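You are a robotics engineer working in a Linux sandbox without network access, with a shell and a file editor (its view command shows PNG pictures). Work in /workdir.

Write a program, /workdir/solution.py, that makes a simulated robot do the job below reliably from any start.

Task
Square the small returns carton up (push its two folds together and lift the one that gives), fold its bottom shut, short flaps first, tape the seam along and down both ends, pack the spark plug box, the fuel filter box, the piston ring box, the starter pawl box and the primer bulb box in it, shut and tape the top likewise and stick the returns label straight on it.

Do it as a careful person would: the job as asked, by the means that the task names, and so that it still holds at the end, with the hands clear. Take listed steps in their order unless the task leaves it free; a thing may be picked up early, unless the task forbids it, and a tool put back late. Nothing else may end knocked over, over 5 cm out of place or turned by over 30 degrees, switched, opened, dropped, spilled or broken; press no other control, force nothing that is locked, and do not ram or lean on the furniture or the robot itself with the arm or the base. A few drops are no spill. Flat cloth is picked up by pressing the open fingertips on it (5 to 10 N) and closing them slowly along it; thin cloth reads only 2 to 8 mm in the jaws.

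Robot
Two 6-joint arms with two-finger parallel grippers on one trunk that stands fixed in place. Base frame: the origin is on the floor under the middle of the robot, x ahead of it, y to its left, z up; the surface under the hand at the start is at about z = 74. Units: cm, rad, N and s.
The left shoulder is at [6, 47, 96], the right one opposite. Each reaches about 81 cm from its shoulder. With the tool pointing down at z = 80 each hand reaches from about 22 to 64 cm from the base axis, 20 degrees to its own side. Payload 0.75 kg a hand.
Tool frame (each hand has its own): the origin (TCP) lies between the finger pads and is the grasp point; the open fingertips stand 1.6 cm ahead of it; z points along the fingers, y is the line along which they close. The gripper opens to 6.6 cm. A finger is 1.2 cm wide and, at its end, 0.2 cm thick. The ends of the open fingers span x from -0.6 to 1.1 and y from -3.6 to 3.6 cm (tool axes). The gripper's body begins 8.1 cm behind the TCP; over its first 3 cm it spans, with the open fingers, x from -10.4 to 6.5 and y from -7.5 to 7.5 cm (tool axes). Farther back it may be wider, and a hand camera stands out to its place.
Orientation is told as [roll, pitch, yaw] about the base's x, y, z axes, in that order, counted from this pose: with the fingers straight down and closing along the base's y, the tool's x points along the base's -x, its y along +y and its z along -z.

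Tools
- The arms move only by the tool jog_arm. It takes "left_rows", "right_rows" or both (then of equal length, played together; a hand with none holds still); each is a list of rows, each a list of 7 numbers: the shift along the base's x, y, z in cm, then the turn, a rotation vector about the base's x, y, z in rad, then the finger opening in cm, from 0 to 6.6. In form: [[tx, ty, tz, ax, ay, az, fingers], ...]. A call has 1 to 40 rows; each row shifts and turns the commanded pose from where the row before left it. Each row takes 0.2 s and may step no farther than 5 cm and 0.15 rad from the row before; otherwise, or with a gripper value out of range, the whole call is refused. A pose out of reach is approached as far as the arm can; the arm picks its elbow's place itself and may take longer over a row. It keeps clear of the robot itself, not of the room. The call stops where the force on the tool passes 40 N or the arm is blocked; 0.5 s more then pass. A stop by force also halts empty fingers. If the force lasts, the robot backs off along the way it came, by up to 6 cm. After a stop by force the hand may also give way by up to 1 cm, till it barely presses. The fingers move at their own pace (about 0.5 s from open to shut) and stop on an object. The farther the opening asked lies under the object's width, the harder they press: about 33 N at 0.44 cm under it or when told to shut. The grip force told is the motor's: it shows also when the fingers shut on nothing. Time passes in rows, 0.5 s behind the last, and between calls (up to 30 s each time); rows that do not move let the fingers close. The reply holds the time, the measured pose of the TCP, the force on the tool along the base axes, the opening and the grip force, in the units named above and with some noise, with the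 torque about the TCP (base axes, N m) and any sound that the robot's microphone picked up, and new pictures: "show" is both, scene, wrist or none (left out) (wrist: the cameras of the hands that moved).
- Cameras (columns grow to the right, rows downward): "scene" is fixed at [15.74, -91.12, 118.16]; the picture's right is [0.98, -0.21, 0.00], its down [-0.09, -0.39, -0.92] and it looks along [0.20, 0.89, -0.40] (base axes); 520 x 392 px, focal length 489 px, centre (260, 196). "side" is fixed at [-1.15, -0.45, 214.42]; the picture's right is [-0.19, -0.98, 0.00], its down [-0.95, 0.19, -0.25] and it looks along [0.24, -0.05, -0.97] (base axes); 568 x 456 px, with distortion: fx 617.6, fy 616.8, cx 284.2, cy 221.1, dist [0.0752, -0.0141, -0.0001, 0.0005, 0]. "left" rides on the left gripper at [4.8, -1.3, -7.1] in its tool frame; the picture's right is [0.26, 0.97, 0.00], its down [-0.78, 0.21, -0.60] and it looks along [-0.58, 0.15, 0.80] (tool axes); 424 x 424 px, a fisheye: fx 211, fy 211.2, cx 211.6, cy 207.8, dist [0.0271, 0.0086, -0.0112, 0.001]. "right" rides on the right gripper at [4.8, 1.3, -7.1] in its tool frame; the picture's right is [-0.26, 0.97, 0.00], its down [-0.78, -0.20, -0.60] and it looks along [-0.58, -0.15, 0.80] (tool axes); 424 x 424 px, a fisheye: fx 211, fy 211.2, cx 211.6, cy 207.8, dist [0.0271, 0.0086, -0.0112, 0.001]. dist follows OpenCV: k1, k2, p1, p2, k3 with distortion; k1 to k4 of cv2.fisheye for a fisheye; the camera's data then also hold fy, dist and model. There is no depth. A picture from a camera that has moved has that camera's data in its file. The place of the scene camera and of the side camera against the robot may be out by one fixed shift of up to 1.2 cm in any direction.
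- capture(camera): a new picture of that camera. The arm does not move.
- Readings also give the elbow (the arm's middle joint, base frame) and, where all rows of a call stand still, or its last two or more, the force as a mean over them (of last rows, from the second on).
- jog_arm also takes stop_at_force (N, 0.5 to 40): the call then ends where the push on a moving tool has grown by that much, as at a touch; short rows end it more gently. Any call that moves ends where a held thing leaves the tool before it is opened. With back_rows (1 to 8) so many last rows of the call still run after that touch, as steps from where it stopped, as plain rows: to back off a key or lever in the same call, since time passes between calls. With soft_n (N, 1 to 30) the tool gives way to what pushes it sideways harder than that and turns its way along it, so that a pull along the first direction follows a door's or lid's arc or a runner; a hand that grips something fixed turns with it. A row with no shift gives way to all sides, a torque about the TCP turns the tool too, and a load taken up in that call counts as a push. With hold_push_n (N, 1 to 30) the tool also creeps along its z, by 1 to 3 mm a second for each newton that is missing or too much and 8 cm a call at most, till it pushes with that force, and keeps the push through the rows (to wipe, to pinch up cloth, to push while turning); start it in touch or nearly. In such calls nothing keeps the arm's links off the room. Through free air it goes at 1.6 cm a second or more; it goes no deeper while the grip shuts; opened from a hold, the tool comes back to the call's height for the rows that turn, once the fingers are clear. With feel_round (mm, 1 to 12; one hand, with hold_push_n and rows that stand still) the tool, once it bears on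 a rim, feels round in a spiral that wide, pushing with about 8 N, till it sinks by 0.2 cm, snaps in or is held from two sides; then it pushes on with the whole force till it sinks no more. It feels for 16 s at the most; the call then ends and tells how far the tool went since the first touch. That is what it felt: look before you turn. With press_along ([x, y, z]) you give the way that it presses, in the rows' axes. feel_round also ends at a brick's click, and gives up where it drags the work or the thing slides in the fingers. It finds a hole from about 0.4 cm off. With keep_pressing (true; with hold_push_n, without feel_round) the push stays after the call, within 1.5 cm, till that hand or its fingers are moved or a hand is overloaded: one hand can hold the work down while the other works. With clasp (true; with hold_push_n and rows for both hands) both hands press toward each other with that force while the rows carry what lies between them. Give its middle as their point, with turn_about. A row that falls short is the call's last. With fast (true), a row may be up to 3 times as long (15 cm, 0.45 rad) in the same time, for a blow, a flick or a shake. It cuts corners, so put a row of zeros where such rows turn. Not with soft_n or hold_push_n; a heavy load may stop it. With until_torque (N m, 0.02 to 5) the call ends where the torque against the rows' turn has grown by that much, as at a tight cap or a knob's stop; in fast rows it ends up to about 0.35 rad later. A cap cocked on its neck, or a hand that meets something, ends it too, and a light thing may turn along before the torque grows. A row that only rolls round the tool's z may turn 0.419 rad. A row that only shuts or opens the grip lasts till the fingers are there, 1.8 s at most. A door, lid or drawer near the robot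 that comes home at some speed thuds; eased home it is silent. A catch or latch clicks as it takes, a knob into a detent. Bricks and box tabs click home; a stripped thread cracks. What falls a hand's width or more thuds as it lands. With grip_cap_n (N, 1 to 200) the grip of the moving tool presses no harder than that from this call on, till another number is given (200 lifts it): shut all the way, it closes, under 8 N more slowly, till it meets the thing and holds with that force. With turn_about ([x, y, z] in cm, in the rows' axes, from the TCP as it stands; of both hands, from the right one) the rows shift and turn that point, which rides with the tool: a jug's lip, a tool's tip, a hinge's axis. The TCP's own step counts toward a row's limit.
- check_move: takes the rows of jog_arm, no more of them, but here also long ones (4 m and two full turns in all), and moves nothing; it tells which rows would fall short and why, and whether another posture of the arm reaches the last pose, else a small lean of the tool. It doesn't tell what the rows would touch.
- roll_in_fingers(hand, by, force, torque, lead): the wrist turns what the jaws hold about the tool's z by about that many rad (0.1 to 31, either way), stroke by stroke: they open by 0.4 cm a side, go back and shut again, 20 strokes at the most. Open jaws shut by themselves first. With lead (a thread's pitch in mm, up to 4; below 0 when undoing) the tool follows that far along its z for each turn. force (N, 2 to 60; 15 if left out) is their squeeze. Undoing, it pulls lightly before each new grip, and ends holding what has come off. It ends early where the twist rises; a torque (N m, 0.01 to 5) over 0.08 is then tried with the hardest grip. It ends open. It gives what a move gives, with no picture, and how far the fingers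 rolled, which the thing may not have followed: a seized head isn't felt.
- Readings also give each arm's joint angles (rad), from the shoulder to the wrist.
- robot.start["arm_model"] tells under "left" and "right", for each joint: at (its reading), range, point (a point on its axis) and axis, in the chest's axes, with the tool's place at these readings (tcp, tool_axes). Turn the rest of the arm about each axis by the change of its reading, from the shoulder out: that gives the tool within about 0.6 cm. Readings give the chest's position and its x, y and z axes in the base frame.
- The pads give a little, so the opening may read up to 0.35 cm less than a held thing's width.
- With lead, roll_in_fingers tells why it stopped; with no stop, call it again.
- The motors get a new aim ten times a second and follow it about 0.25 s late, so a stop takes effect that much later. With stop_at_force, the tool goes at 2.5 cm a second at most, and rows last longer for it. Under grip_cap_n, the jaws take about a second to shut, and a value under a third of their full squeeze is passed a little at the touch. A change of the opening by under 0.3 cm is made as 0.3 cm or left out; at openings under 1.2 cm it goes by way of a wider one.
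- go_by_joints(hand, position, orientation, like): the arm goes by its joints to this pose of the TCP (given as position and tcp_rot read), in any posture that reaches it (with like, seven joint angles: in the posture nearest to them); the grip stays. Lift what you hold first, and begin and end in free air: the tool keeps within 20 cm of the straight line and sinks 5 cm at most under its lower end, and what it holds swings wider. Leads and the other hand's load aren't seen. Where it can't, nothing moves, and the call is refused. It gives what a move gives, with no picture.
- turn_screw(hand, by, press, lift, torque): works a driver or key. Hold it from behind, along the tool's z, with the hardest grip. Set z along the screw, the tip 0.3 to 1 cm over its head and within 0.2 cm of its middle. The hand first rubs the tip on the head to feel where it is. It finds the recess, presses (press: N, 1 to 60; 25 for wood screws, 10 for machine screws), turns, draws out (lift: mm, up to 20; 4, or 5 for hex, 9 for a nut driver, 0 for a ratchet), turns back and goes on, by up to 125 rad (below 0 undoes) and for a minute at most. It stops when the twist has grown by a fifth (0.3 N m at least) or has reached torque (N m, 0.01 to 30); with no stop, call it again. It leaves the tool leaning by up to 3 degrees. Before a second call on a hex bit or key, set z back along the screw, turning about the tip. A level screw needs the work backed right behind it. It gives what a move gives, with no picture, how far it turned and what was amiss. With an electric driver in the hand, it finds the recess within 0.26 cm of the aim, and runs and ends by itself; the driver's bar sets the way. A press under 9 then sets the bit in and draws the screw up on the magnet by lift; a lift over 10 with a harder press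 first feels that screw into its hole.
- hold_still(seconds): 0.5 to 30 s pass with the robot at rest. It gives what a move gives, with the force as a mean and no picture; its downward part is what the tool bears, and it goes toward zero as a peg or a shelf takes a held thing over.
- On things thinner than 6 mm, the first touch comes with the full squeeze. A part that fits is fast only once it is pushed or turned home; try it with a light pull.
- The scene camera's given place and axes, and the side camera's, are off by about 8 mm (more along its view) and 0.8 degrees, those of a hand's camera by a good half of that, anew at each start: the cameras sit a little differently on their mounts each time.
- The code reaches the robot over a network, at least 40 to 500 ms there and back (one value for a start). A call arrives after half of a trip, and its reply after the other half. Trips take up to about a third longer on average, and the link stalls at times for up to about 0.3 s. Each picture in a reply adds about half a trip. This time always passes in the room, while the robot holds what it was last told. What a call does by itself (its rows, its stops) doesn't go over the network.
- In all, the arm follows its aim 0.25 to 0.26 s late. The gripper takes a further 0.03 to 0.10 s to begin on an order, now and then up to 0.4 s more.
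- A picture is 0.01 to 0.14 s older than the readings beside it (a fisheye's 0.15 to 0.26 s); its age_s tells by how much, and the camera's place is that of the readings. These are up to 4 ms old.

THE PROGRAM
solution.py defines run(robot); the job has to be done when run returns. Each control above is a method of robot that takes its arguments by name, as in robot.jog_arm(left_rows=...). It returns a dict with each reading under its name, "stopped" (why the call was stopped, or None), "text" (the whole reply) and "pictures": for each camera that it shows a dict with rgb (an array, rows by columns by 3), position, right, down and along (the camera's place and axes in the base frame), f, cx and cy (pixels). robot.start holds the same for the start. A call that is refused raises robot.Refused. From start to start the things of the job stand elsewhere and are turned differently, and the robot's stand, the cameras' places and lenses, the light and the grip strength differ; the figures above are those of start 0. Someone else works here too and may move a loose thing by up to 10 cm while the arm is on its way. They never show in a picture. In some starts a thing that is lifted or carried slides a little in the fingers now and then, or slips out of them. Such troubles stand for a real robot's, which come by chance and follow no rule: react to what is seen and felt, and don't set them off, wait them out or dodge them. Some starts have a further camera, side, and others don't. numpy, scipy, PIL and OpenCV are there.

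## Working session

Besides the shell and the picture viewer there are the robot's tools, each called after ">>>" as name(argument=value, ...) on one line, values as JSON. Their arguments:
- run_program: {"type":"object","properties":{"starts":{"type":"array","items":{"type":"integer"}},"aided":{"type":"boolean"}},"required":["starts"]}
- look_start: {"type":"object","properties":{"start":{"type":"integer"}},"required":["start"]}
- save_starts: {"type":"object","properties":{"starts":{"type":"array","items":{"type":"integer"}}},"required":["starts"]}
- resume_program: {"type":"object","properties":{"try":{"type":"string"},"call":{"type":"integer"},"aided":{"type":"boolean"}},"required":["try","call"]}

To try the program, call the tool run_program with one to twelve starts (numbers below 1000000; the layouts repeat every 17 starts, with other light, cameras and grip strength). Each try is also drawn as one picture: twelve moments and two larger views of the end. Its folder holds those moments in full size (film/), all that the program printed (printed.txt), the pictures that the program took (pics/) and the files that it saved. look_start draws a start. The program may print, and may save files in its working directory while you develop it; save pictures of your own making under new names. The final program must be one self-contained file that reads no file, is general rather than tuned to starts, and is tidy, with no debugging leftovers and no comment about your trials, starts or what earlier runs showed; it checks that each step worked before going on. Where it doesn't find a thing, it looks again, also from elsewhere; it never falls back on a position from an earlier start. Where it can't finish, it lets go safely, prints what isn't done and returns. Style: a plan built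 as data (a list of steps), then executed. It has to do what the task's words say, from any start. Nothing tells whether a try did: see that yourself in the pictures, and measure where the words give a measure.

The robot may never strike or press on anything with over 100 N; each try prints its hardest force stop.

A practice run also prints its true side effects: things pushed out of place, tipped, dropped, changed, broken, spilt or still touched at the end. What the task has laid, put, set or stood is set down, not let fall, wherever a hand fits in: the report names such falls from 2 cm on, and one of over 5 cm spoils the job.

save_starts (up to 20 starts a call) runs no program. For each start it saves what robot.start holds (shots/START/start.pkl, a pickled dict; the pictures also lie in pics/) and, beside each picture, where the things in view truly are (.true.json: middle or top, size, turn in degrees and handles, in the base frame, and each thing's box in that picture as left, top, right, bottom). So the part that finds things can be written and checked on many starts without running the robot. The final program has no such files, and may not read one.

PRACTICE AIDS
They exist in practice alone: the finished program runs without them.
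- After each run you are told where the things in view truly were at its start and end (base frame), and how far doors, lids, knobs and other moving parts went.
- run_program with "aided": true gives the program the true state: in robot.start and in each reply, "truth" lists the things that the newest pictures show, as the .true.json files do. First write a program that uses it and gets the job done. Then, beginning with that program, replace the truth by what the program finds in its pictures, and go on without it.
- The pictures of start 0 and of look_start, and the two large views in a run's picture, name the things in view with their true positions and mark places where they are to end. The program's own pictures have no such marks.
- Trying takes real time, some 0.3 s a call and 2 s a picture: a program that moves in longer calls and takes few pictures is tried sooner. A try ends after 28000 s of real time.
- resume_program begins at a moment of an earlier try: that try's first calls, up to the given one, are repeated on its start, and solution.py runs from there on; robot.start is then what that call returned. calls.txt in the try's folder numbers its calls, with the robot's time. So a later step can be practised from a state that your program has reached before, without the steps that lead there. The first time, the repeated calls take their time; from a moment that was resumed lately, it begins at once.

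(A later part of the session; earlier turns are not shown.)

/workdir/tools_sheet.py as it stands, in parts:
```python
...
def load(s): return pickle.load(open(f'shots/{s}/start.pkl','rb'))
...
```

>>> run_program(starts=[1,2,3], aided=true)

```text
start 1: the program ran to its end; ended at 91 s after 52 calls; force stops 0; side effects: none; picture: runs/057_start1/film.png
truly, at the start (base frame, cm): small returns carton middle [41.2, 9.1, 74.4], turned -101.0 degrees; spark plug box middle [42.3, 30.4, 75.4], turned -99.0 degrees; small returns carton inside top [36.8, 9.9, 82.0], turned -101.0 degrees; fuel filter box middle [34.1, 49.3, 75.7], turned 3.0 degrees; piston ring box middle [31.2, -24.3, 75.0], turned 103.0 degrees; starter pawl box middle [35.1, -42.3, 75.2], turned -14.0 degrees; primer bulb box middle [41.1, -24.6, 75.6], turned -73.0 degrees; returns label middle [53.1, 40.4, 81.5], turned -114.0 degrees; small returns carton back wall middle [38.2, -5.6, 75.3], turned to 178.0 degrees (shut 90.0, open 0.0); small returns carton back bottom flap middle [29.5, -3.9, 75.3], turned to 0.0 degrees (shut 90.0, open 0.0); small returns carton left bottom flap middle [33.5, 14.2, 75.0], turned to 0.0 degrees (shut 90.0, open 0.0); small returns carton left wall middle [41.8, 12.5, 75.0], turned to 2.0 degrees (shut 90.0, open 0.0); small returns carton back top flap middle [46.9, -7.4, 75.3], turned to 0.0 degrees (shut 90.0, open 0.0); small returns carton front bottom flap middle [32.4, 10.8, 74.4], turned to 0.0 degrees (shut 90.0, open 0.0); small returns carton left top flap middle [50.2, 10.8, 75.0], turned to 0.0 degrees (shut 90.0, open 0.0); small returns carton front top flap middle [49.9, 7.3, 74.4], turned to 0.0 degrees (shut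 90.0, open 0.0)
truly, at the end (base frame, cm): small returns carton middle [41.2, 9.1, 74.4], turned -101.0 degrees; spark plug box middle [42.3, 30.4, 75.4], turned -99.0 degrees; small returns carton inside top [36.8, 9.9, 82.0], turned -101.0 degrees; fuel filter box middle [34.1, 49.3, 75.7], turned 3.0 degrees; piston ring box middle [31.2, -24.3, 75.0], turned 103.0 degrees; starter pawl box middle [35.1, -42.3, 75.2], turned -14.0 degrees; primer bulb box middle [41.1, -24.6, 75.6], turned -73.0 degrees; returns label middle [53.1, 40.4, 81.5], turned -114.0 degrees; red tape gun middle [53.4, -26.1, 76.9], turned 10.0 degrees; label feeder middle [55.5, 39.3, 77.7], turned -114.0 degrees; small returns carton right top flap middle [45.9, -10.7, 74.6], turned to -0.0 degrees (shut 90.0, open 0.0); small returns carton back top flap middle [46.9, -7.4, 75.3], turned to 0.0 degrees (shut 90.0, open 0.0); small returns carton back wall middle [38.2, -5.6, 75.3], turned to 178.0 degrees (shut 90.0, open 0.0); small returns carton left bottom flap middle [33.5, 14.2, 75.0], turned to 0.0 degrees (shut 90.0, open 0.0); small returns carton left wall middle [41.8, 12.5, 75.0], turned to 2.0 degrees (shut 90.0, open 0.0); small returns carton back bottom flap middle [29.5, -3.9, 75.3], turned to 0.0 degrees (shut 90.0, open 0.0)
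truly, parts that move: small returns carton back wall turns from 90 (shut) to 0 (open) degrees: 178 at the start, 178 to 178 on the way, 178 at the end; small returns carton back bottom flap turns from 90 (shut) to 0 (open) degrees: 0 at the start, 0 to 0 on the way, 0 at the end; small returns carton left bottom flap turns from 90 (shut) to 0 (open) degrees: 0 at the start, 0 to 0 on the way, 0 at the end; small returns carton left wall turns from 90 (shut) to 0 (open) degrees: 2 at the start, 2 to 2 on the way, 2 at the end; small returns carton back top flap turns from 90 (shut) to 0 (open) degrees: 0 at the start, 0 to 0 on the way, 0 at the end; small returns carton front bottom flap turns from 90 (shut) to 0 (open) degrees: 0 at the start, 0 to 0 on the way, 0 at the end; small returns carton left top flap turns from 90 (shut) to 0 (open) degrees: 0 at the start, 0 to 0 on the way, 0 at the end; small returns carton front top flap turns from 90 (shut) to 0 (open) degrees: 0 at the start, 0 to 0 on the way, 0 at the end
== tour: call 32 t60
== things: call 51 t90
== save: call 52 t91

start 2: the program ran to its end; ended at 84 s after 49 calls; force stops 0; side effects: none; picture: runs/057_start2/film.png
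truly, at the start (base frame, cm): small returns carton middle [44.4, 3.9, 74.4], turned -104.0 degrees; spark plug box middle [42.3, 27.4, 75.3], turned 0.0 degrees; small returns carton inside top [40.1, 5.0, 82.0], turned -104.0 degrees; fuel filter box middle [36.3, 40.3, 75.7], turned 101.0 degrees; piston ring box middle [32.3, -28.7, 75.0], turned -71.0 degrees; starter pawl box middle [37.2, -44.4, 75.2], turned -83.0 degrees; primer bulb box middle [41.4, -25.3, 75.6], turned -69.0 degrees; returns label middle [57.6, 35.9, 81.5], turned -70.0 degrees; small returns carton back bottom flap middle [32.2, -8.4, 75.3], turned to 0.0 degrees (shut 90.0, open 0.0); small returns carton right bottom flap middle [31.7, -11.9, 74.6], turned to -0.0 degrees (shut 90.0, open 0.0); small returns carton back wall middle [40.8, -10.6, 75.3], turned to 178.0 degrees (shut 90.0, open 0.0); small returns carton back top flap middle [49.4, -12.8, 75.3], turned to 0.0 degrees (shut 90.0, open 0.0); small returns carton front bottom flap middle [35.8, 6.1, 74.4], turned to 0.0 degrees (shut 90.0, open 0.0); small returns carton left bottom flap middle [37.0, 9.4, 75.0], turned to 0.0 degrees (shut 90.0, open 0.0); small returns carton left wall middle [45.3, 7.3, 75.0], turned to 2.0 degrees (shut 90.0, open 0.0); small returns carton front top flap middle [53.0, 1.8, 74.4], turned to 0.0 degrees (shut 90.0, open 0.0)
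truly, at the end (base frame, cm): small returns carton middle [44.4, 3.9, 74.4], turned -104.0 degrees; spark plug box middle [42.3, 27.4, 75.3], turned 0.0 degrees; small returns carton inside top [40.1, 5.0, 82.0], turned -104.0 degrees; fuel filter box middle [36.3, 40.3, 75.7], turned 101.0 degrees; piston ring box middle [32.3, -28.7, 75.0], turned -71.0 degrees; starter pawl box middle [37.2, -44.4, 75.2], turned -83.0 degrees; primer bulb box middle [41.4, -25.3, 75.6], turned -69.0 degrees; returns label middle [57.6, 35.9, 81.5], turned -70.0 degrees; red tape gun middle [58.4, -31.1, 76.9], turned 10.0 degrees; label feeder middle [60.0, 36.8, 77.7], turned -70.0 degrees; small returns carton right top flap middle [48.2, -16.1, 74.6], turned to -0.0 degrees (shut 90.0, open 0.0); small returns carton left bottom flap middle [37.0, 9.4, 75.0], turned to 0.0 degrees (shut 90.0, open 0.0); small returns carton left wall middle [45.3, 7.3, 75.0], turned to 2.0 degrees (shut 90.0, open 0.0); small returns carton back top flap middle [49.4, -12.8, 75.3], turned to 0.0 degrees (shut 90.0, open 0.0); small returns carton front bottom flap middle [35.8, 6.1, 74.4], turned to 0.0 degrees (shut 90.0, open 0.0); small returns carton left top flap middle [53.5, 5.3, 75.0], turned to 0.0 degrees (shut 90.0, open 0.0)
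truly, parts that move: small returns carton back bottom flap turns from 90 (shut) to 0 (open) degrees: 0 at the start, 0 to 0 on the way, 0 at the end; small returns carton right bottom flap turns from 90 (shut) to 0 (open) degrees: -0 at the start, -0 to -0 on the way, -0 at the end; small returns carton back wall turns from 90 (shut) to 0 (open) degrees: 178 at the start, 178 to 178 on the way, 178 at the end; small returns carton back top flap turns from 90 (shut) to 0 (open) degrees: 0 at the start, 0 to 0 on the way, 0 at the end; small returns carton front bottom flap turns from 90 (shut) to 0 (open) degrees: 0 at the start, 0 to 0 on the way, 0 at the end; small returns carton left bottom flap turns from 90 (shut) to 0 (open) degrees: 0 at the start, 0 to 0 on the way, 0 at the end; small returns carton left wall turns from 90 (shut) to 0 (open) degrees: 2 at the start, 2 to 2 on the way, 2 at the end; small returns carton front top flap turns from 90 (shut) to 0 (open) degrees: 0 at the start, 0 to 0 on the way, 0 at the end
== tour: call 32 t54
== things: call 48 t82
== save: call 49 t84

start 3: the program ran to its end; ended at 70 s after 49 calls; force stops 0; side effects: none; picture: runs/057_start3/film.png
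truly, at the start (base frame, cm): small returns carton middle [36.3, 9.3, 74.4], turned -87.0 degrees; spark plug box middle [26.2, 36.3, 75.3], turned 157.0 degrees; small returns carton inside top [31.9, 9.1, 82.0], turned -87.0 degrees; fuel filter box middle [36.2, 43.5, 75.7], turned -115.0 degrees; piston ring box middle [38.4, -43.6, 75.0], turned -100.0 degrees; starter pawl box middle [23.6, -29.5, 75.2], turned -80.0 degrees; primer bulb box middle [31.8, -22.7, 75.6], turned -105.0 degrees; returns label middle [48.6, 39.1, 81.5], turned -90.0 degrees; label feeder middle [51.2, 39.1, 77.7], turned -90.0 degrees; small returns carton left top flap middle [44.6, 13.2, 75.0], turned to 0.0 degrees (shut 90.0, open 0.0); small returns carton back bottom flap middle [28.2, -6.1, 75.3], turned to 0.0 degrees (shut 90.0, open 0.0); small returns carton left wall middle [36.2, 12.8, 75.0], turned to 2.0 degrees (shut 90.0, open 0.0); small returns carton back wall middle [37.0, -5.7, 75.3], turned to 178.0 degrees (shut 90.0, open 0.0); small returns carton front top flap middle [45.2, 9.7, 74.4], turned to 0.0 degrees (shut 90.0, open 0.0); small returns carton left bottom flap middle [27.7, 12.4, 75.0], turned to 0.0 degrees (shut 90.0, open 0.0); small returns carton back top flap middle [45.9, -5.3, 75.3], turned to 0.0 degrees (shut 90.0, open 0.0)
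truly, at the end (base frame, cm): small returns carton middle [36.3, 9.3, 74.4], turned -87.0 degrees; spark plug box middle [26.2, 36.3, 75.3], turned 157.0 degrees; small returns carton inside top [31.9, 9.1, 82.0], turned -87.0 degrees; fuel filter box middle [36.2, 43.5, 75.7], turned -115.0 degrees; piston ring box middle [38.4, -43.6, 75.0], turned -100.0 degrees; starter pawl box middle [23.6, -29.5, 75.2], turned -80.0 degrees; primer bulb box middle [31.8, -22.7, 75.6], turned -105.0 degrees; returns label middle [48.6, 39.1, 81.5], turned -90.0 degrees; red tape gun middle [48.4, -26.1, 76.9], turned 10.0 degrees; label feeder middle [51.2, 39.1, 77.7], turned -90.0 degrees; small returns carton right top flap middle [45.7, -8.8, 74.6], turned to -0.0 degrees (shut 90.0, open 0.0); small returns carton right wall middle [37.2, -9.2, 74.6], turned to 2.0 degrees (shut 90.0, open 0.0); small returns carton left wall middle [36.2, 12.8, 75.0], turned to 2.0 degrees (shut 90.0, open 0.0); small returns carton left top flap middle [44.6, 13.2, 75.0], turned to 0.0 degrees (shut 90.0, open 0.0); small returns carton left bottom flap middle [27.7, 12.4, 75.0], turned to 0.0 degrees (shut 90.0, open 0.0); small returns carton back top flap middle [45.9, -5.3, 75.3], turned to 0.0 degrees (shut 90.0, open 0.0)
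truly, parts that move: small returns carton left top flap turns from 90 (shut) to 0 (open) degrees: 0 at the start, 0 to 0 on the way, 0 at the end; small returns carton back bottom flap turns from 90 (shut) to 0 (open) degrees: 0 at the start, 0 to 0 on the way, 0 at the end; small returns carton left wall turns from 90 (shut) to 0 (open) degrees: 2 at the start, 2 to 2 on the way, 2 at the end; small returns carton back wall turns from 90 (shut) to 0 (open) degrees: 178 at the start, 178 to 178 on the way, 178 at the end; small returns carton front top flap turns from 90 (shut) to 0 (open) degrees: 0 at the start, 0 to 0 on the way, 0 at the end; small returns carton left bottom flap turns from 90 (shut) to 0 (open) degrees: 0 at the start, 0 to 0 on the way, 0 at the end; small returns carton back top flap turns from 90 (shut) to 0 (open) degrees: 0 at the start, 0 to 0 on the way, 0 at the end; small returns carton front bottom flap turns from 90 (shut) to 0 (open) degrees: 0 at the start, 0 to 0 on the way, 0 at the end
== tour: call 32 t51
== things: call 48 t69
== save: call 49 t70
```

```bash
cd /workdir; ls runs | tail -3; ls -la runs/057*
```

```text
057_start1
057_start2
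057_start3
runs/057_start1:
total 14212
drwxr-xr-x  4 agent agent     4096 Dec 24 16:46 .
drwxr-xr-x 61 agent agent     4096 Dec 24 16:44 ..
-rw-r--r--  1 agent agent      971 Jan  1  1970 calls.txt
drwxr-xr-x  2 agent agent     4096 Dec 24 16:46 film
-rw-r--r--  1 agent agent  1418842 Jan  1  1970 film.png
drwxr-xr-x  2 agent agent     4096 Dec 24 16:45 pics
-rw-r--r--  1 agent agent       65 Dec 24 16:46 printed.txt
-rw-r--r--  1 agent agent 13037882 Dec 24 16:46 shots.pkl
-rw-r--r--  1 agent agent    65144 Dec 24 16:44 solution.py

runs/057_start2:
total 14208
drwxr-xr-x  4 agent agent     4096 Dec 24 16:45 .
drwxr-xr-x 61 agent agent     4096 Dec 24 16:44 ..
-rw-r--r--  1 agent agent      906 Jan  1  1970 calls.txt
drwxr-xr-x  2 agent agent     4096 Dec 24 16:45 film
-rw-r--r--  1 agent agent  1414553 Jan  1  1970 film.png
drwxr-xr-x  2 agent agent     4096 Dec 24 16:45 pics
-rw-r--r--  1 agent agent       65 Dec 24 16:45 printed.txt
-rw-r--r--  1 agent agent 13037777 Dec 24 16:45 shots.pkl
-rw-r--r--  1 agent agent    65144 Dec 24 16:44 solution.py

runs/057_start3:
total 14200
drwxr-xr-x  4 agent agent     4096 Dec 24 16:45 .
drwxr-xr-x 61 agent agent     4096 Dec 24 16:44 ..
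-rw-r--r--  1 agent agent      906 Jan  1  1970 calls.txt
drwxr-xr-x  2 agent agent     4096 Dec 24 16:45 film
-rw-r--r--  1 agent agent  1410541 Jan  1  1970 film.png
drwxr-xr-x  2 agent agent     4096 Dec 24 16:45 pics
-rw-r--r--  1 agent agent       65 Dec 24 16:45 printed.txt
-rw-r--r--  1 agent agent 13037498 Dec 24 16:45 shots.pkl
-rw-r--r--  1 agent agent    65144 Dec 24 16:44 solution.py
```

>>> run_program(starts=[4,5,6,7,8,9,10,11], aided=true)

```text
start 4: the program ran to its end; ended at 80 s after 49 calls; force stops 0; side effects: none; picture: runs/058_start4/film.png
truly, at the start (base frame, cm): small returns carton middle [44.0, 10.3, 74.4], turned -84.0 degrees; spark plug box middle [36.2, 46.0, 75.3], turned 42.0 degrees; small returns carton inside top [39.6, 9.8, 82.0], turned -84.0 degrees; fuel filter box middle [29.5, 30.5, 75.7], turned -3.0 degrees; piston ring box middle [29.7, -22.9, 75.0], turned 47.0 degrees; starter pawl box middle [32.0, -32.2, 75.2], turned 131.0 degrees; primer bulb box middle [40.9, -22.3, 75.6], turned -67.0 degrees; returns label middle [60.4, 35.6, 81.5], turned -61.0 degrees; small returns carton left wall middle [43.6, 13.8, 75.0], turned to 2.0 degrees (shut 90.0, open 0.0); small returns carton left bottom flap middle [35.2, 12.8, 75.0], turned to 0.0 degrees (shut 90.0, open 0.0); small returns carton left top flap middle [52.0, 14.7, 75.0], turned to 0.0 degrees (shut 90.0, open 0.0); small returns carton front bottom flap middle [35.2, 9.3, 74.4], turned to 0.0 degrees (shut 90.0, open 0.0); small returns carton back bottom flap middle [36.9, -5.6, 75.3], turned to 0.0 degrees (shut 90.0, open 0.0); small returns carton front top flap middle [52.8, 11.3, 74.4], turned to 0.0 degrees (shut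 90.0, open 0.0); small returns carton back wall middle [45.7, -4.6, 75.3], turned to 178.0 degrees (shut 90.0, open 0.0); label feeder middle [62.6, 36.8, 77.7], turned -61.0 degrees
truly, at the end (base frame, cm): small returns carton middle [44.0, 10.3, 74.4], turned -84.0 degrees; spark plug box middle [36.2, 46.0, 75.3], turned 42.0 degrees; small returns carton inside top [39.6, 9.8, 82.0], turned -84.0 degrees; fuel filter box middle [29.5, 30.5, 75.7], turned -3.0 degrees; piston ring box middle [29.7, -22.9, 75.0], turned 47.0 degrees; starter pawl box middle [32.0, -32.2, 75.2], turned 131.0 degrees; primer bulb box middle [40.9, -22.3, 75.6], turned -67.0 degrees; returns label middle [60.4, 35.6, 81.5], turned -61.0 degrees; red tape gun middle [53.4, -26.1, 76.9], turned 10.0 degrees; label feeder middle [62.6, 36.8, 77.7], turned -61.0 degrees; small returns carton left top flap middle [52.0, 14.7, 75.0], turned to 0.0 degrees (shut 90.0, open 0.0); small returns carton left wall middle [43.6, 13.8, 75.0], turned to 2.0 degrees (shut 90.0, open 0.0); small returns carton front top flap middle [52.8, 11.3, 74.4], turned to 0.0 degrees (shut 90.0, open 0.0); small returns carton left bottom flap middle [35.2, 12.8, 75.0], turned to 0.0 degrees (shut 90.0, open 0.0); small returns carton front bottom flap middle [35.2, 9.3, 74.4], turned to 0.0 degrees (shut 90.0, open 0.0); small returns carton right wall middle [46.1, -8.1, 74.6], turned to 2.0 degrees (shut 90.0, open 0.0)
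truly, parts that move: small returns carton left wall turns from 90 (shut) to 0 (open) degrees: 2 at the start, 2 to 2 on the way, 2 at the end; small returns carton left bottom flap turns from 90 (shut) to 0 (open) degrees: 0 at the start, 0 to 0 on the way, 0 at the end; small returns carton left top flap turns from 90 (shut) to 0 (open) degrees: 0 at the start, 0 to 0 on the way, 0 at the end; small returns carton front bottom flap turns from 90 (shut) to 0 (open) degrees: 0 at the start, 0 to 0 on the way, 0 at the end; small returns carton back bottom flap turns from 90 (shut) to 0 (open) degrees: 0 at the start, 0 to 0 on the way, 0 at the end; small returns carton front top flap turns from 90 (shut) to 0 (open) degrees: 0 at the start, 0 to 0 on the way, 0 at the end; small returns carton back wall turns from 90 (shut) to 0 (open) degrees: 178 at the start, 178 to 178 on the way, 178 at the end; small returns carton back top flap turns from 90 (shut) to 0 (open) degrees: 0 at the start, 0 to 0 on the way, 0 at the end
== tour: call 32 t54
== things: call 48 t78
== save: call 49 t80

start 5: the program ran to its end; ended at 74 s after 52 calls; force stops 0; side effects: none; picture: runs/058_start5/film.png
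truly, at the start (base frame, cm): small returns carton middle [48.0, 1.0, 74.4], turned -115.0 degrees; spark plug box middle [34.9, 33.7, 75.3], turned -127.0 degrees; small returns carton inside top [44.0, 2.9, 82.0], turned -115.0 degrees; fuel filter box middle [44.3, 36.3, 75.7], turned -160.0 degrees; piston ring box middle [35.0, -25.8, 75.0], turned -96.0 degrees; starter pawl box middle [37.1, -46.1, 75.2], turned 17.0 degrees; primer bulb box middle [37.5, -38.0, 75.6], turned 86.0 degrees; returns label middle [61.9, 33.6, 81.5], turned -85.0 degrees; small returns carton left bottom flap middle [41.9, 7.8, 75.0], turned to 0.0 degrees (shut 90.0, open 0.0); small returns carton back bottom flap middle [33.6, -8.8, 75.3], turned to 0.0 degrees (shut 90.0, open 0.0); small returns carton right bottom flap middle [32.4, -12.1, 74.6], turned to -0.0 degrees (shut 90.0, open 0.0); small returns carton front bottom flap middle [40.0, 4.8, 74.4], turned to 0.0 degrees (shut 90.0, open 0.0); small returns carton back wall middle [41.6, -12.6, 75.3], turned to 178.0 degrees (shut 90.0, open 0.0); small returns carton left wall middle [49.5, 4.2, 75.0], turned to 2.0 degrees (shut 90.0, open 0.0); small returns carton back top flap middle [49.6, -16.4, 75.3], turned to 0.0 degrees (shut 90.0, open 0.0); small returns carton left top flap middle [57.2, 0.5, 75.0], turned to 0.0 degrees (shut 90.0, open 0.0)
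truly, at the end (base frame, cm): spark plug box middle [34.9, 33.7, 75.3], turned -127.0 degrees; small returns carton inside top [44.0, 2.9, 82.0], turned -115.0 degrees; fuel filter box middle [44.3, 36.3, 75.7], turned -160.0 degrees; piston ring box middle [35.0, -25.8, 75.0], turned -96.0 degrees; starter pawl box middle [37.1, -46.1, 75.2], turned 17.0 degrees; primer bulb box middle [37.5, -38.0, 75.6], turned 86.0 degrees; returns label middle [61.9, 33.6, 81.5], turned -85.0 degrees; red tape gun middle [58.4, -31.1, 76.9], turned 10.0 degrees; label feeder middle [64.5, 33.8, 77.7], turned -85.0 degrees; small returns carton back top flap middle [49.6, -16.4, 75.3], turned to 0.0 degrees (shut 90.0, open 0.0); small returns carton left bottom flap middle [41.9, 7.8, 75.0], turned to 0.0 degrees (shut 90.0, open 0.0); small returns carton back wall middle [41.6, -12.6, 75.3], turned to 178.0 degrees (shut 90.0, open 0.0); small returns carton left wall middle [49.5, 4.2, 75.0], turned to 2.0 degrees (shut 90.0, open 0.0); small returns carton front bottom flap middle [40.0, 4.8, 74.4], turned to 0.0 degrees (shut 90.0, open 0.0); small returns carton right bottom flap middle [32.4, -12.1, 74.6], turned to -0.0 degrees (shut 90.0, open 0.0); small returns carton back bottom flap middle [33.6, -8.8, 75.3], turned to 0.0 degrees (shut 90.0, open 0.0)
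truly, parts that move: small returns carton left bottom flap turns from 90 (shut) to 0 (open) degrees: 0 at the start, 0 to 0 on the way, 0 at the end; small returns carton back bottom flap turns from 90 (shut) to 0 (open) degrees: 0 at the start, 0 to 0 on the way, 0 at the end; small returns carton right bottom flap turns from 90 (shut) to 0 (open) degrees: -0 at the start, -0 to -0 on the way, -0 at the end; small returns carton front bottom flap turns from 90 (shut) to 0 (open) degrees: 0 at the start, 0 to 0 on the way, 0 at the end; small returns carton back wall turns from 90 (shut) to 0 (open) degrees: 178 at the start, 178 to 178 on the way, 178 at the end; small returns carton left wall turns from 90 (shut) to 0 (open) degrees: 2 at the start, 2 to 2 on the way, 2 at the end; small returns carton back top flap turns from 90 (shut) to 0 (open) degrees: 0 at the start, 0 to 0 on the way, 0 at the end; small returns carton left top flap turns from 90 (shut) to 0 (open) degrees: 0 at the start, 0 to 0 on the way, 0 at the end
== tour: call 32 t51
== things: call 51 t72
== save: call 52 t74

start 6: the program ran to its end; ended at 72 s after 49 calls; force stops 0; side effects: none; picture: runs/058_start6/film.png
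truly, at the start (base frame, cm): small returns carton middle [45.4, 12.6, 74.4], turned -76.0 degrees; spark plug box middle [31.7, 45.7, 75.3], turned 146.0 degrees; small returns carton inside top [41.1, 11.5, 82.0], turned -76.0 degrees; fuel filter box middle [40.7, 32.1, 75.7], turned -123.0 degrees; piston ring box middle [31.5, -22.4, 75.0], turned -79.0 degrees; starter pawl box middle [30.8, -31.2, 75.2], turned -94.0 degrees; primer bulb box middle [37.8, -39.0, 75.6], turned 86.0 degrees; returns label middle [52.6, 39.0, 81.5], turned -121.0 degrees; small returns carton left wall middle [44.5, 16.0, 75.0], turned to 2.0 degrees (shut 90.0, open 0.0); small returns carton left bottom flap middle [36.3, 13.8, 75.0], turned to 0.0 degrees (shut 90.0, open 0.0); small returns carton back bottom flap middle [40.6, -4.2, 75.3], turned to 0.0 degrees (shut 90.0, open 0.0); small returns carton left top flap middle [52.8, 18.1, 75.0], turned to 0.0 degrees (shut 90.0, open 0.0); small returns carton front bottom flap middle [36.8, 10.3, 74.4], turned to 0.0 degrees (shut 90.0, open 0.0); small returns carton front top flap middle [54.0, 14.8, 74.4], turned to 0.0 degrees (shut 90.0, open 0.0); label feeder middle [54.8, 37.7, 77.7], turned -121.0 degrees; small returns carton back wall middle [49.2, -1.9, 75.3], turned to 178.0 degrees (shut 90.0, open 0.0)
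truly, at the end (base frame, cm): small returns carton middle [45.4, 12.6, 74.4], turned -76.0 degrees; spark plug box middle [31.7, 45.7, 75.3], turned 146.0 degrees; small returns carton inside top [41.1, 11.5, 82.0], turned -76.0 degrees; fuel filter box middle [40.7, 32.1, 75.7], turned -123.0 degrees; piston ring box middle [31.5, -22.4, 75.0], turned -79.0 degrees; starter pawl box middle [30.8, -31.2, 75.2], turned -94.0 degrees; primer bulb box middle [37.8, -39.0, 75.6], turned 86.0 degrees; returns label middle [52.6, 39.0, 81.5], turned -121.0 degrees; red tape gun middle [53.4, -26.1, 76.9], turned 10.0 degrees; label feeder middle [54.8, 37.7, 77.7], turned -121.0 degrees; small returns carton right bottom flap middle [41.8, -7.5, 74.6], turned to -0.0 degrees (shut 90.0, open 0.0); small returns carton right wall middle [50.1, -5.4, 74.6], turned to 2.0 degrees (shut 90.0, open 0.0); small returns carton back bottom flap middle [40.6, -4.2, 75.3], turned to 0.0 degrees (shut 90.0, open 0.0); small returns carton left top flap middle [52.8, 18.1, 75.0], turned to 0.0 degrees (shut 90.0, open 0.0); small returns carton left wall middle [44.5, 16.0, 75.0], turned to 2.0 degrees (shut 90.0, open 0.0); small returns carton back wall middle [49.2, -1.9, 75.3], turned to 178.0 degrees (shut 90.0, open 0.0)
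truly, parts that move: small returns carton left wall turns from 90 (shut) to 0 (open) degrees: 2 at the start, 2 to 2 on the way, 2 at the end; small returns carton left bottom flap turns from 90 (shut) to 0 (open) degrees: 0 at the start, 0 to 0 on the way, 0 at the end; small returns carton back bottom flap turns from 90 (shut) to 0 (open) degrees: 0 at the start, 0 to 0 on the way, 0 at the end; small returns carton left top flap turns from 90 (shut) to 0 (open) degrees: 0 at the start, 0 to 0 on the way, 0 at the end; small returns carton front bottom flap turns from 90 (shut) to 0 (open) degrees: 0 at the start, 0 to 0 on the way, 0 at the end; small returns carton front top flap turns from 90 (shut) to 0 (open) degrees: 0 at the start, 0 to 0 on the way, 0 at the end; small returns carton back wall turns from 90 (shut) to 0 (open) degrees: 178 at the start, 178 to 178 on the way, 178 at the end; small returns carton right bottom flap turns from 90 (shut) to 0 (open) degrees: -0 at the start, -0 to -0 on the way, -0 at the end
== tour: call 32 t51
== things: call 48 t71
== save: call 49 t72

start 7: the program ran to its end; ended at 79 s after 49 calls; force stops 0; side effects: none; picture: runs/058_start7/film.png
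truly, at the start (base frame, cm): small returns carton middle [41.7, 0.2, 74.4], turned -72.0 degrees; spark plug box middle [35.0, 43.2, 75.3], turned 165.0 degrees; small returns carton inside top [37.4, -1.2, 82.1], turned -72.0 degrees; fuel filter box middle [29.5, 34.4, 75.7], turned 8.0 degrees; piston ring box middle [24.3, -25.4, 75.0], turned 45.0 degrees; starter pawl box middle [25.9, -40.3, 75.2], turned -37.0 degrees; primer bulb box middle [33.8, -28.0, 75.6], turned -103.0 degrees; returns label middle [49.0, 34.7, 81.5], turned -88.0 degrees; small returns carton back bottom flap middle [37.7, -16.8, 75.3], turned to 0.0 degrees (shut 90.0, open 0.0); small returns carton front bottom flap middle [33.2, -2.5, 74.4], turned to 0.0 degrees (shut 90.0, open 0.0); small returns carton left bottom flap middle [32.5, 1.0, 75.0], turned to 0.0 degrees (shut 90.0, open 0.0); small returns carton back wall middle [46.2, -14.1, 75.3], turned to 178.0 degrees (shut 90.0, open 0.0); small returns carton left wall middle [40.6, 3.5, 75.0], turned to 2.0 degrees (shut 90.0, open 0.0); small returns carton back top flap middle [54.7, -11.5, 75.3], turned to 0.0 degrees (shut 90.0, open 0.0); small returns carton front top flap middle [50.1, 2.8, 74.4], turned to 0.0 degrees (shut 90.0, open 0.0); small returns carton left top flap middle [48.7, 6.1, 75.0], turned to 0.0 degrees (shut 90.0, open 0.0)
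truly, at the end (base frame, cm): spark plug box middle [35.0, 43.2, 75.3], turned 165.0 degrees; small returns carton inside top [37.4, -1.2, 82.1], turned -72.0 degrees; fuel filter box middle [29.5, 34.4, 75.7], turned 8.0 degrees; piston ring box middle [24.3, -25.4, 75.0], turned 45.0 degrees; starter pawl box middle [25.9, -40.3, 75.2], turned -37.0 degrees; primer bulb box middle [33.8, -28.0, 75.6], turned -103.0 degrees; returns label middle [49.0, 34.7, 81.5], turned -88.0 degrees; red tape gun middle [48.4, -31.1, 76.9], turned 10.0 degrees; label feeder middle [51.6, 34.8, 77.7], turned -88.0 degrees; small returns carton right bottom flap middle [39.1, -20.0, 74.6], turned to -0.0 degrees (shut 90.0, open 0.0); small returns carton back bottom flap middle [37.7, -16.8, 75.3], turned to 0.0 degrees (shut 90.0, open 0.0); small returns carton back wall middle [46.2, -14.1, 75.3], turned to 178.0 degrees (shut 90.0, open 0.0); small returns carton right top flap middle [55.3, -14.9, 74.6], turned to -0.0 degrees (shut 90.0, open 0.0); small returns carton back top flap middle [54.7, -11.5, 75.3], turned to 0.0 degrees (shut 90.0, open 0.0); small returns carton left wall middle [40.6, 3.5, 75.0], turned to 2.0 degrees (shut 90.0, open 0.0); small returns carton left top flap middle [48.7, 6.1, 75.0], turned to 0.0 degrees (shut 90.0, open 0.0)
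truly, parts that move: small returns carton back bottom flap turns from 90 (shut) to 0 (open) degrees: 0 at the start, 0 to 0 on the way, 0 at the end; small returns carton front bottom flap turns from 90 (shut) to 0 (open) degrees: 0 at the start, 0 to 0 on the way, 0 at the end; small returns carton left bottom flap turns from 90 (shut) to 0 (open) degrees: 0 at the start, 0 to 0 on the way, 0 at the end; small returns carton back wall turns from 90 (shut) to 0 (open) degrees: 178 at the start, 178 to 178 on the way, 178 at the end; small returns carton left wall turns from 90 (shut) to 0 (open) degrees: 2 at the start, 2 to 2 on the way, 2 at the end; small returns carton back top flap turns from 90 (shut) to 0 (open) degrees: 0 at the start, 0 to 0 on the way, 0 at the end; small returns carton front top flap turns from 90 (shut) to 0 (open) degrees: 0 at the start, 0 to 0 on the way, 0 at the end; small returns carton left top flap turns from 90 (shut) to 0 (open) degrees: 0 at the start, 0 to 0 on the way, 0 at the end
== tour: call 32 t56
== things: call 48 t78
== save: call 49 t79

start 8: the program ran to its end; ended at 87 s after 52 calls; force stops 0; side effects: none; picture: runs/058_start8/film.png
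truly, at the start (base frame, cm): small returns carton middle [42.0, 11.6, 74.4], turned -78.0 degrees; spark plug box middle [28.6, 40.2, 75.3], turned -65.0 degrees; small returns carton inside top [37.6, 10.7, 82.0], turned -78.0 degrees; fuel filter box middle [43.2, 37.0, 75.7], turned -46.0 degrees; piston ring box middle [30.2, -23.0, 75.0], turned -11.0 degrees; starter pawl box middle [29.1, -30.6, 75.2], turned 13.0 degrees; primer bulb box middle [31.9, -41.1, 75.6], turned -17.0 degrees; returns label middle [58.3, 35.8, 81.5], turned -69.0 degrees; small returns carton back bottom flap middle [36.4, -4.9, 75.3], turned to 0.0 degrees (shut 90.0, open 0.0); small returns carton back wall middle [45.1, -3.1, 75.3], turned to 178.0 degrees (shut 90.0, open 0.0); small returns carton front bottom flap middle [33.3, 9.7, 74.4], turned to 0.0 degrees (shut 90.0, open 0.0); small returns carton back top flap middle [53.8, -1.2, 75.3], turned to 0.0 degrees (shut 90.0, open 0.0); small returns carton left bottom flap middle [33.0, 13.3, 75.0], turned to 0.0 degrees (shut 90.0, open 0.0); small returns carton left wall middle [41.3, 15.0, 75.0], turned to 2.0 degrees (shut 90.0, open 0.0); small returns carton left top flap middle [49.6, 16.8, 75.0], turned to 0.0 degrees (shut 90.0, open 0.0); small returns carton front top flap middle [50.7, 13.4, 74.4], turned to 0.0 degrees (shut 90.0, open 0.0)
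truly, at the end (base frame, cm): small returns carton middle [42.0, 11.6, 74.4], turned -78.0 degrees; spark plug box middle [28.6, 40.2, 75.3], turned -65.0 degrees; small returns carton inside top [37.6, 10.7, 82.0], turned -78.0 degrees; fuel filter box middle [43.2, 37.0, 75.7], turned -46.0 degrees; piston ring box middle [30.2, -23.0, 75.0], turned -11.0 degrees; starter pawl box middle [29.1, -30.6, 75.2], turned 13.0 degrees; primer bulb box middle [31.9, -41.1, 75.6], turned -17.0 degrees; returns label middle [58.3, 35.8, 81.5], turned -69.0 degrees; red tape gun middle [53.4, -26.1, 76.9], turned 10.0 degrees; label feeder middle [60.8, 36.7, 77.7], turned -69.0 degrees; small returns carton left top flap middle [49.6, 16.8, 75.0], turned to 0.0 degrees (shut 90.0, open 0.0); small returns carton left wall middle [41.3, 15.0, 75.0], turned to 2.0 degrees (shut 90.0, open 0.0); small returns carton front top flap middle [50.7, 13.4, 74.4], turned to 0.0 degrees (shut 90.0, open 0.0); small returns carton left bottom flap middle [33.0, 13.3, 75.0], turned to 0.0 degrees (shut 90.0, open 0.0); small returns carton front bottom flap middle [33.3, 9.7, 74.4], turned to 0.0 degrees (shut 90.0, open 0.0); small returns carton right bottom flap middle [37.5, -8.3, 74.6], turned to -0.0 degrees (shut 90.0, open 0.0)
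truly, parts that move: small returns carton back bottom flap turns from 90 (shut) to 0 (open) degrees: 0 at the start, 0 to 0 on the way, 0 at the end; small returns carton back wall turns from 90 (shut) to 0 (open) degrees: 178 at the start, 178 to 178 on the way, 178 at the end; small returns carton front bottom flap turns from 90 (shut) to 0 (open) degrees: 0 at the start, 0 to 0 on the way, 0 at the end; small returns carton back top flap turns from 90 (shut) to 0 (open) degrees: 0 at the start, 0 to 0 on the way, 0 at the end; small returns carton left bottom flap turns from 90 (shut) to 0 (open) degrees: 0 at the start, 0 to 0 on the way, 0 at the end; small returns carton left wall turns from 90 (shut) to 0 (open) degrees: 2 at the start, 2 to 2 on the way, 2 at the end; small returns carton left top flap turns from 90 (shut) to 0 (open) degrees: 0 at the start, 0 to 0 on the way, 0 at the end; small returns carton front top flap turns from 90 (shut) to 0 (open) degrees: 0 at the start, 0 to 0 on the way, 0 at the end
== tour: call 32 t60
== things: call 51 t85
== save: call 52 t87

start 9: the program ran to its end; ended at 85 s after 49 calls; force stops 0; side effects: none; picture: runs/058_start9/film.png
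truly, at the start (base frame, cm): small returns carton middle [48.3, 4.8, 74.4], turned -102.0 degrees; spark plug box middle [37.6, 31.2, 75.3], turned 34.0 degrees; small returns carton inside top [44.0, 5.8, 82.0], turned -102.0 degrees; fuel filter box middle [46.5, 29.9, 75.7], turned -96.0 degrees; piston ring box middle [31.6, -23.7, 75.0], turned -168.0 degrees; starter pawl box middle [37.1, -32.1, 75.2], turned -93.0 degrees; primer bulb box middle [47.7, -24.9, 75.6], turned -89.0 degrees; returns label middle [60.0, 33.9, 81.5], turned -71.0 degrees; small returns carton back bottom flap middle [36.4, -7.9, 75.3], turned to 0.0 degrees (shut 90.0, open 0.0); small returns carton left bottom flap middle [40.8, 10.1, 75.0], turned to 0.0 degrees (shut 90.0, open 0.0); small returns carton right bottom flap middle [36.0, -11.4, 74.6], turned to -0.0 degrees (shut 90.0, open 0.0); small returns carton back wall middle [45.1, -9.8, 75.3], turned to 178.0 degrees (shut 90.0, open 0.0); small returns carton front bottom flap middle [39.6, 6.7, 74.4], turned to 0.0 degrees (shut 90.0, open 0.0); small returns carton left wall middle [49.1, 8.3, 75.0], turned to 2.0 degrees (shut 90.0, open 0.0); small returns carton back top flap middle [53.8, -11.7, 75.3], turned to 0.0 degrees (shut 90.0, open 0.0); small returns carton left top flap middle [57.4, 6.4, 75.0], turned to 0.0 degrees (shut 90.0, open 0.0)
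truly, at the end (base frame, cm): small returns carton middle [48.3, 4.8, 74.4], turned -102.0 degrees; spark plug box middle [37.6, 31.2, 75.3], turned 34.0 degrees; small returns carton inside top [44.0, 5.8, 82.0], turned -102.0 degrees; fuel filter box middle [46.5, 29.9, 75.7], turned -96.0 degrees; piston ring box middle [31.6, -23.7, 75.0], turned -168.0 degrees; starter pawl box middle [37.1, -32.1, 75.2], turned -93.0 degrees; primer bulb box middle [47.7, -24.9, 75.6], turned -89.0 degrees; returns label middle [60.0, 33.9, 81.5], turned -71.0 degrees; red tape gun middle [58.4, -31.1, 76.9], turned 10.0 degrees; label feeder middle [62.5, 34.7, 77.7], turned -71.0 degrees; small returns carton left bottom flap middle [40.8, 10.1, 75.0], turned to 0.0 degrees (shut 90.0, open 0.0); small returns carton left wall middle [49.1, 8.3, 75.0], turned to 2.0 degrees (shut 90.0, open 0.0); small returns carton right top flap middle [52.6, -15.1, 74.6], turned to -0.0 degrees (shut 90.0, open 0.0); small returns carton front bottom flap middle [39.6, 6.7, 74.4], turned to 0.0 degrees (shut 90.0, open 0.0); small returns carton back top flap middle [53.8, -11.7, 75.3], turned to 0.0 degrees (shut 90.0, open 0.0); small returns carton right wall middle [44.3, -13.3, 74.6], turned to 2.0 degrees (shut 90.0, open 0.0)
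truly, parts that move: small returns carton back bottom flap turns from 90 (shut) to 0 (open) degrees: 0 at the start, 0 to 0 on the way, 0 at the end; small returns carton left bottom flap turns from 90 (shut) to 0 (open) degrees: 0 at the start, 0 to 0 on the way, 0 at the end; small returns carton right bottom flap turns from 90 (shut) to 0 (open) degrees: -0 at the start, -0 to -0 on the way, -0 at the end; small returns carton back wall turns from 90 (shut) to 0 (open) degrees: 178 at the start, 178 to 178 on the way, 178 at the end; small returns carton front bottom flap turns from 90 (shut) to 0 (open) degrees: 0 at the start, 0 to 0 on the way, 0 at the end; small returns carton left wall turns from 90 (shut) to 0 (open) degrees: 2 at the start, 2 to 2 on the way, 2 at the end; small returns carton back top flap turns from 90 (shut) to 0 (open) degrees: 0 at the start, 0 to 0 on the way, 0 at the end; small returns carton left top flap turns from 90 (shut) to 0 (open) degrees: 0 at the start, 0 to 0 on the way, 0 at the end
== tour: call 32 t58
== things: call 48 t84
== save: call 49 t85

start 10: the program ran to its end; ended at 75 s after 49 calls; force stops 0; side effects: none; picture: runs/058_start10/film.png
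truly, at the start (base frame, cm): spark plug box middle [37.8, 34.9, 75.3], turned 106.0 degrees; small returns carton inside top [42.1, 8.0, 82.0], turned -108.0 degrees; fuel filter box middle [31.4, 31.0, 75.7], turned -97.0 degrees; piston ring box middle [34.5, -25.6, 75.0], turned -96.0 degrees; starter pawl box middle [45.4, -49.0, 75.2], turned -117.0 degrees; primer bulb box middle [51.5, -24.9, 75.6], turned -64.0 degrees; returns label middle [47.6, 37.8, 81.5], turned -115.0 degrees; small returns carton back bottom flap middle [33.2, -4.9, 75.3], turned to 0.0 degrees (shut 90.0, open 0.0); small returns carton right bottom flap middle [32.4, -8.3, 74.6], turned to -0.0 degrees (shut 90.0, open 0.0); small returns carton back wall middle [41.6, -7.7, 75.3], turned to 178.0 degrees (shut 90.0, open 0.0); small returns carton front bottom flap middle [37.9, 9.3, 74.4], turned to 0.0 degrees (shut 90.0, open 0.0); label feeder middle [50.0, 36.7, 77.7], turned -115.0 degrees; small returns carton left bottom flap middle [39.4, 12.6, 75.0], turned to 0.0 degrees (shut 90.0, open 0.0); small returns carton back top flap middle [50.0, -10.5, 75.3], turned to 0.0 degrees (shut 90.0, open 0.0); small returns carton left wall middle [47.4, 9.9, 75.0], turned to 2.0 degrees (shut 90.0, open 0.0); small returns carton front top flap middle [54.7, 3.8, 74.4], turned to 0.0 degrees (shut 90.0, open 0.0)
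truly, at the end (base frame, cm): small returns carton middle [46.3, 6.5, 74.4], turned -108.0 degrees; spark plug box middle [37.8, 34.9, 75.3], turned 106.0 degrees; small returns carton inside top [42.1, 8.0, 82.0], turned -108.0 degrees; fuel filter box middle [31.4, 31.0, 75.7], turned -97.0 degrees; piston ring box middle [34.5, -25.6, 75.0], turned -96.0 degrees; starter pawl box middle [45.4, -49.0, 75.2], turned -117.0 degrees; primer bulb box middle [51.5, -24.9, 75.6], turned -64.0 degrees; returns label middle [47.6, 37.8, 81.5], turned -115.0 degrees; red tape gun middle [58.4, -31.1, 76.9], turned 10.0 degrees; label feeder middle [50.0, 36.7, 77.7], turned -115.0 degrees; small returns carton right top flap middle [48.6, -13.7, 74.6], turned to -0.0 degrees (shut 90.0, open 0.0); small returns carton back top flap middle [50.0, -10.5, 75.3], turned to 0.0 degrees (shut 90.0, open 0.0); small returns carton back wall middle [41.6, -7.7, 75.3], turned to 178.0 degrees (shut 90.0, open 0.0); small returns carton left bottom flap middle [39.4, 12.6, 75.0], turned to 0.0 degrees (shut 90.0, open 0.0); small returns carton front bottom flap middle [37.9, 9.3, 74.4], turned to 0.0 degrees (shut 90.0, open 0.0); small returns carton right bottom flap middle [32.4, -8.3, 74.6], turned to -0.0 degrees (shut 90.0, open 0.0)
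truly, parts that move: small returns carton back bottom flap turns from 90 (shut) to 0 (open) degrees: 0 at the start, 0 to 0 on the way, 0 at the end; small returns carton right bottom flap turns from 90 (shut) to 0 (open) degrees: -0 at the start, -0 to -0 on the way, -0 at the end; small returns carton back wall turns from 90 (shut) to 0 (open) degrees: 178 at the start, 178 to 178 on the way, 178 at the end; small returns carton front bottom flap turns from 90 (shut) to 0 (open) degrees: 0 at the start, 0 to 0 on the way, 0 at the end; small returns carton left bottom flap turns from 90 (shut) to 0 (open) degrees: 0 at the start, 0 to 0 on the way, 0 at the end; small returns carton back top flap turns from 90 (shut) to 0 (open) degrees: 0 at the start, 0 to 0 on the way, 0 at the end; small returns carton left wall turns from 90 (shut) to 0 (open) degrees: 2 at the start, 2 to 2 on the way, 2 at the end; small returns carton front top flap turns from 90 (shut) to 0 (open) degrees: 0 at the start, 0 to 0 on the way, 0 at the end
== tour: call 32 t51
== things: call 48 t74
== save: call 49 t75

start 11: the program ran to its end; ended at 82 s after 49 calls; force stops 0; side effects: none; picture: runs/058_start11/film.png
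truly, at the start (base frame, cm): small returns carton middle [41.8, 5.5, 74.4], turned -70.0 degrees; spark plug box middle [37.8, 33.6, 75.3], turned 152.0 degrees; small returns carton inside top [37.6, 4.0, 82.0], turned -70.0 degrees; fuel filter box middle [48.3, 31.3, 75.7], turned 54.0 degrees; piston ring box middle [34.4, -22.8, 75.1], turned 41.0 degrees; starter pawl box middle [36.2, -46.4, 75.2], turned -115.0 degrees; primer bulb box middle [46.8, -27.2, 75.6], turned -101.0 degrees; returns label middle [58.9, 33.6, 81.5], turned -72.0 degrees; small returns carton left bottom flap middle [32.6, 5.9, 75.0], turned to 0.0 degrees (shut 90.0, open 0.0); small returns carton left wall middle [40.6, 8.8, 75.0], turned to 2.0 degrees (shut 90.0, open 0.0); small returns carton back bottom flap middle [38.6, -11.6, 75.3], turned to 0.0 degrees (shut 90.0, open 0.0); small returns carton front bottom flap middle [33.5, 2.5, 74.4], turned to 0.0 degrees (shut 90.0, open 0.0); small returns carton left top flap middle [48.6, 11.7, 75.0], turned to 0.0 degrees (shut 90.0, open 0.0); small returns carton back wall middle [46.9, -8.6, 75.3], turned to 178.0 degrees (shut 90.0, open 0.0); small returns carton front top flap middle [50.2, 8.5, 74.4], turned to 0.0 degrees (shut 90.0, open 0.0); small returns carton back top flap middle [55.3, -5.6, 75.3], turned to 0.0 degrees (shut 90.0, open 0.0)
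truly, at the end (base frame, cm): small returns carton middle [41.8, 5.5, 74.4], turned -70.0 degrees; spark plug box middle [37.8, 33.6, 75.3], turned 152.0 degrees; small returns carton inside top [37.6, 4.0, 82.0], turned -70.0 degrees; fuel filter box middle [48.3, 31.3, 75.7], turned 54.0 degrees; piston ring box middle [34.4, -22.8, 75.1], turned 41.0 degrees; starter pawl box middle [36.2, -46.4, 75.2], turned -115.0 degrees; primer bulb box middle [46.8, -27.2, 75.6], turned -101.0 degrees; returns label middle [58.9, 33.6, 81.5], turned -72.0 degrees; red tape gun middle [58.4, -31.1, 76.9], turned 10.0 degrees; label feeder middle [61.4, 34.4, 77.7], turned -72.0 degrees; small returns carton left top flap middle [48.6, 11.7, 75.0], turned to 0.0 degrees (shut 90.0, open 0.0); small returns carton left wall middle [40.6, 8.8, 75.0], turned to 2.0 degrees (shut 90.0, open 0.0); small returns carton front top flap middle [50.2, 8.5, 74.4], turned to 0.0 degrees (shut 90.0, open 0.0); small returns carton right bottom flap middle [40.1, -14.8, 74.6], turned to -0.0 degrees (shut 90.0, open 0.0); small returns carton right wall middle [48.1, -11.9, 74.6], turned to 2.0 degrees (shut 90.0, open 0.0); small returns carton left bottom flap middle [32.6, 5.9, 75.0], turned to 0.0 degrees (shut 90.0, open 0.0)
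truly, parts that move: small returns carton left bottom flap turns from 90 (shut) to 0 (open) degrees: 0 at the start, 0 to 0 on the way, 0 at the end; small returns carton left wall turns from 90 (shut) to 0 (open) degrees: 2 at the start, 2 to 2 on the way, 2 at the end; small returns carton back bottom flap turns from 90 (shut) to 0 (open) degrees: 0 at the start, 0 to 0 on the way, 0 at the end; small returns carton front bottom flap turns from 90 (shut) to 0 (open) degrees: 0 at the start, 0 to 0 on the way, 0 at the end; small returns carton left top flap turns from 90 (shut) to 0 (open) degrees: 0 at the start, 0 to 0 on the way, 0 at the end; small returns carton back wall turns from 90 (shut) to 0 (open) degrees: 178 at the start, 178 to 178 on the way, 178 at the end; small returns carton front top flap turns from 90 (shut) to 0 (open) degrees: 0 at the start, 0 to 0 on the way, 0 at the end; small returns carton back top flap turns from 90 (shut) to 0 (open) degrees: 0 at the start, 0 to 0 on the way, 0 at the end
== tour: call 32 t57
== things: call 48 t80
== save: call 49 t82
```

```bash
cd /workdir; ls -l --time-style=full-iso runs/058*/printed.txt | awk '{print $7,$9}'
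```

```text
16:48:14.024616205 runs/058_start10/printed.txt
16:49:05.261848544 runs/058_start11/printed.txt
16:49:00.098203420 runs/058_start4/printed.txt
16:48:12.660616140 runs/058_start5/printed.txt
16:49:19.449098635 runs/058_start6/printed.txt
16:48:19.713284111 runs/058_start7/printed.txt
16:49:18.608619293 runs/058_start8/printed.txt
16:48:31.929988886 runs/058_start9/printed.txt
```

```bash
cd /workdir && python - <<'E'
import pickle,cv2,numpy as np
S,T=pickle.load(open('runs/058_start9/shots.pkl','rb'))
ims=[cv2.putText(cv2.resize(s['picture']['rgb'][...,::-1],None,fx=.6,fy=.6,interpolation=cv2.INTER_AREA),s['tag']+s['hand'][0],(3,14),0,.5,(0,255,255)) for s in S]
ims+=[ims[0]*0]*6
cv2.imwrite('view/a.png',np.vstack([np.hstack(ims[i:i+6]) for i in range(0,24,6)]))
print({k:v for k,v in S[0]['picture'].items() if k!='rgb'}); print(T['red tape gun'])
E
```

```text
{'position': array([20.28, 13.63, 97.64]), 'right': array([ 0.3893,  0.9069, -0.1611]), 'down': array([0.2904, 0.0451, 0.9559]), 'along': array([ 0.8741, -0.4189, -0.2459]), 'f': 211.0, 'cx': 211.6, 'cy': 207.8, 'fy': 211.2, 'dist': array([ 0.0271,  0.0086, -0.0112,  0.001 ]), 'model': 'fisheye', 'age_s': 0.185}
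{'name': 'red tape gun', 'centre': [58.4, -31.1, 76.9], 'size': [30.7, 12.5, 5.8], 'yaw': 10.0, 'tilt': 0, 'foot_top_z': [74.0, 79.8], 'handles': [[49.5, -34.4, 76.9]]}
```

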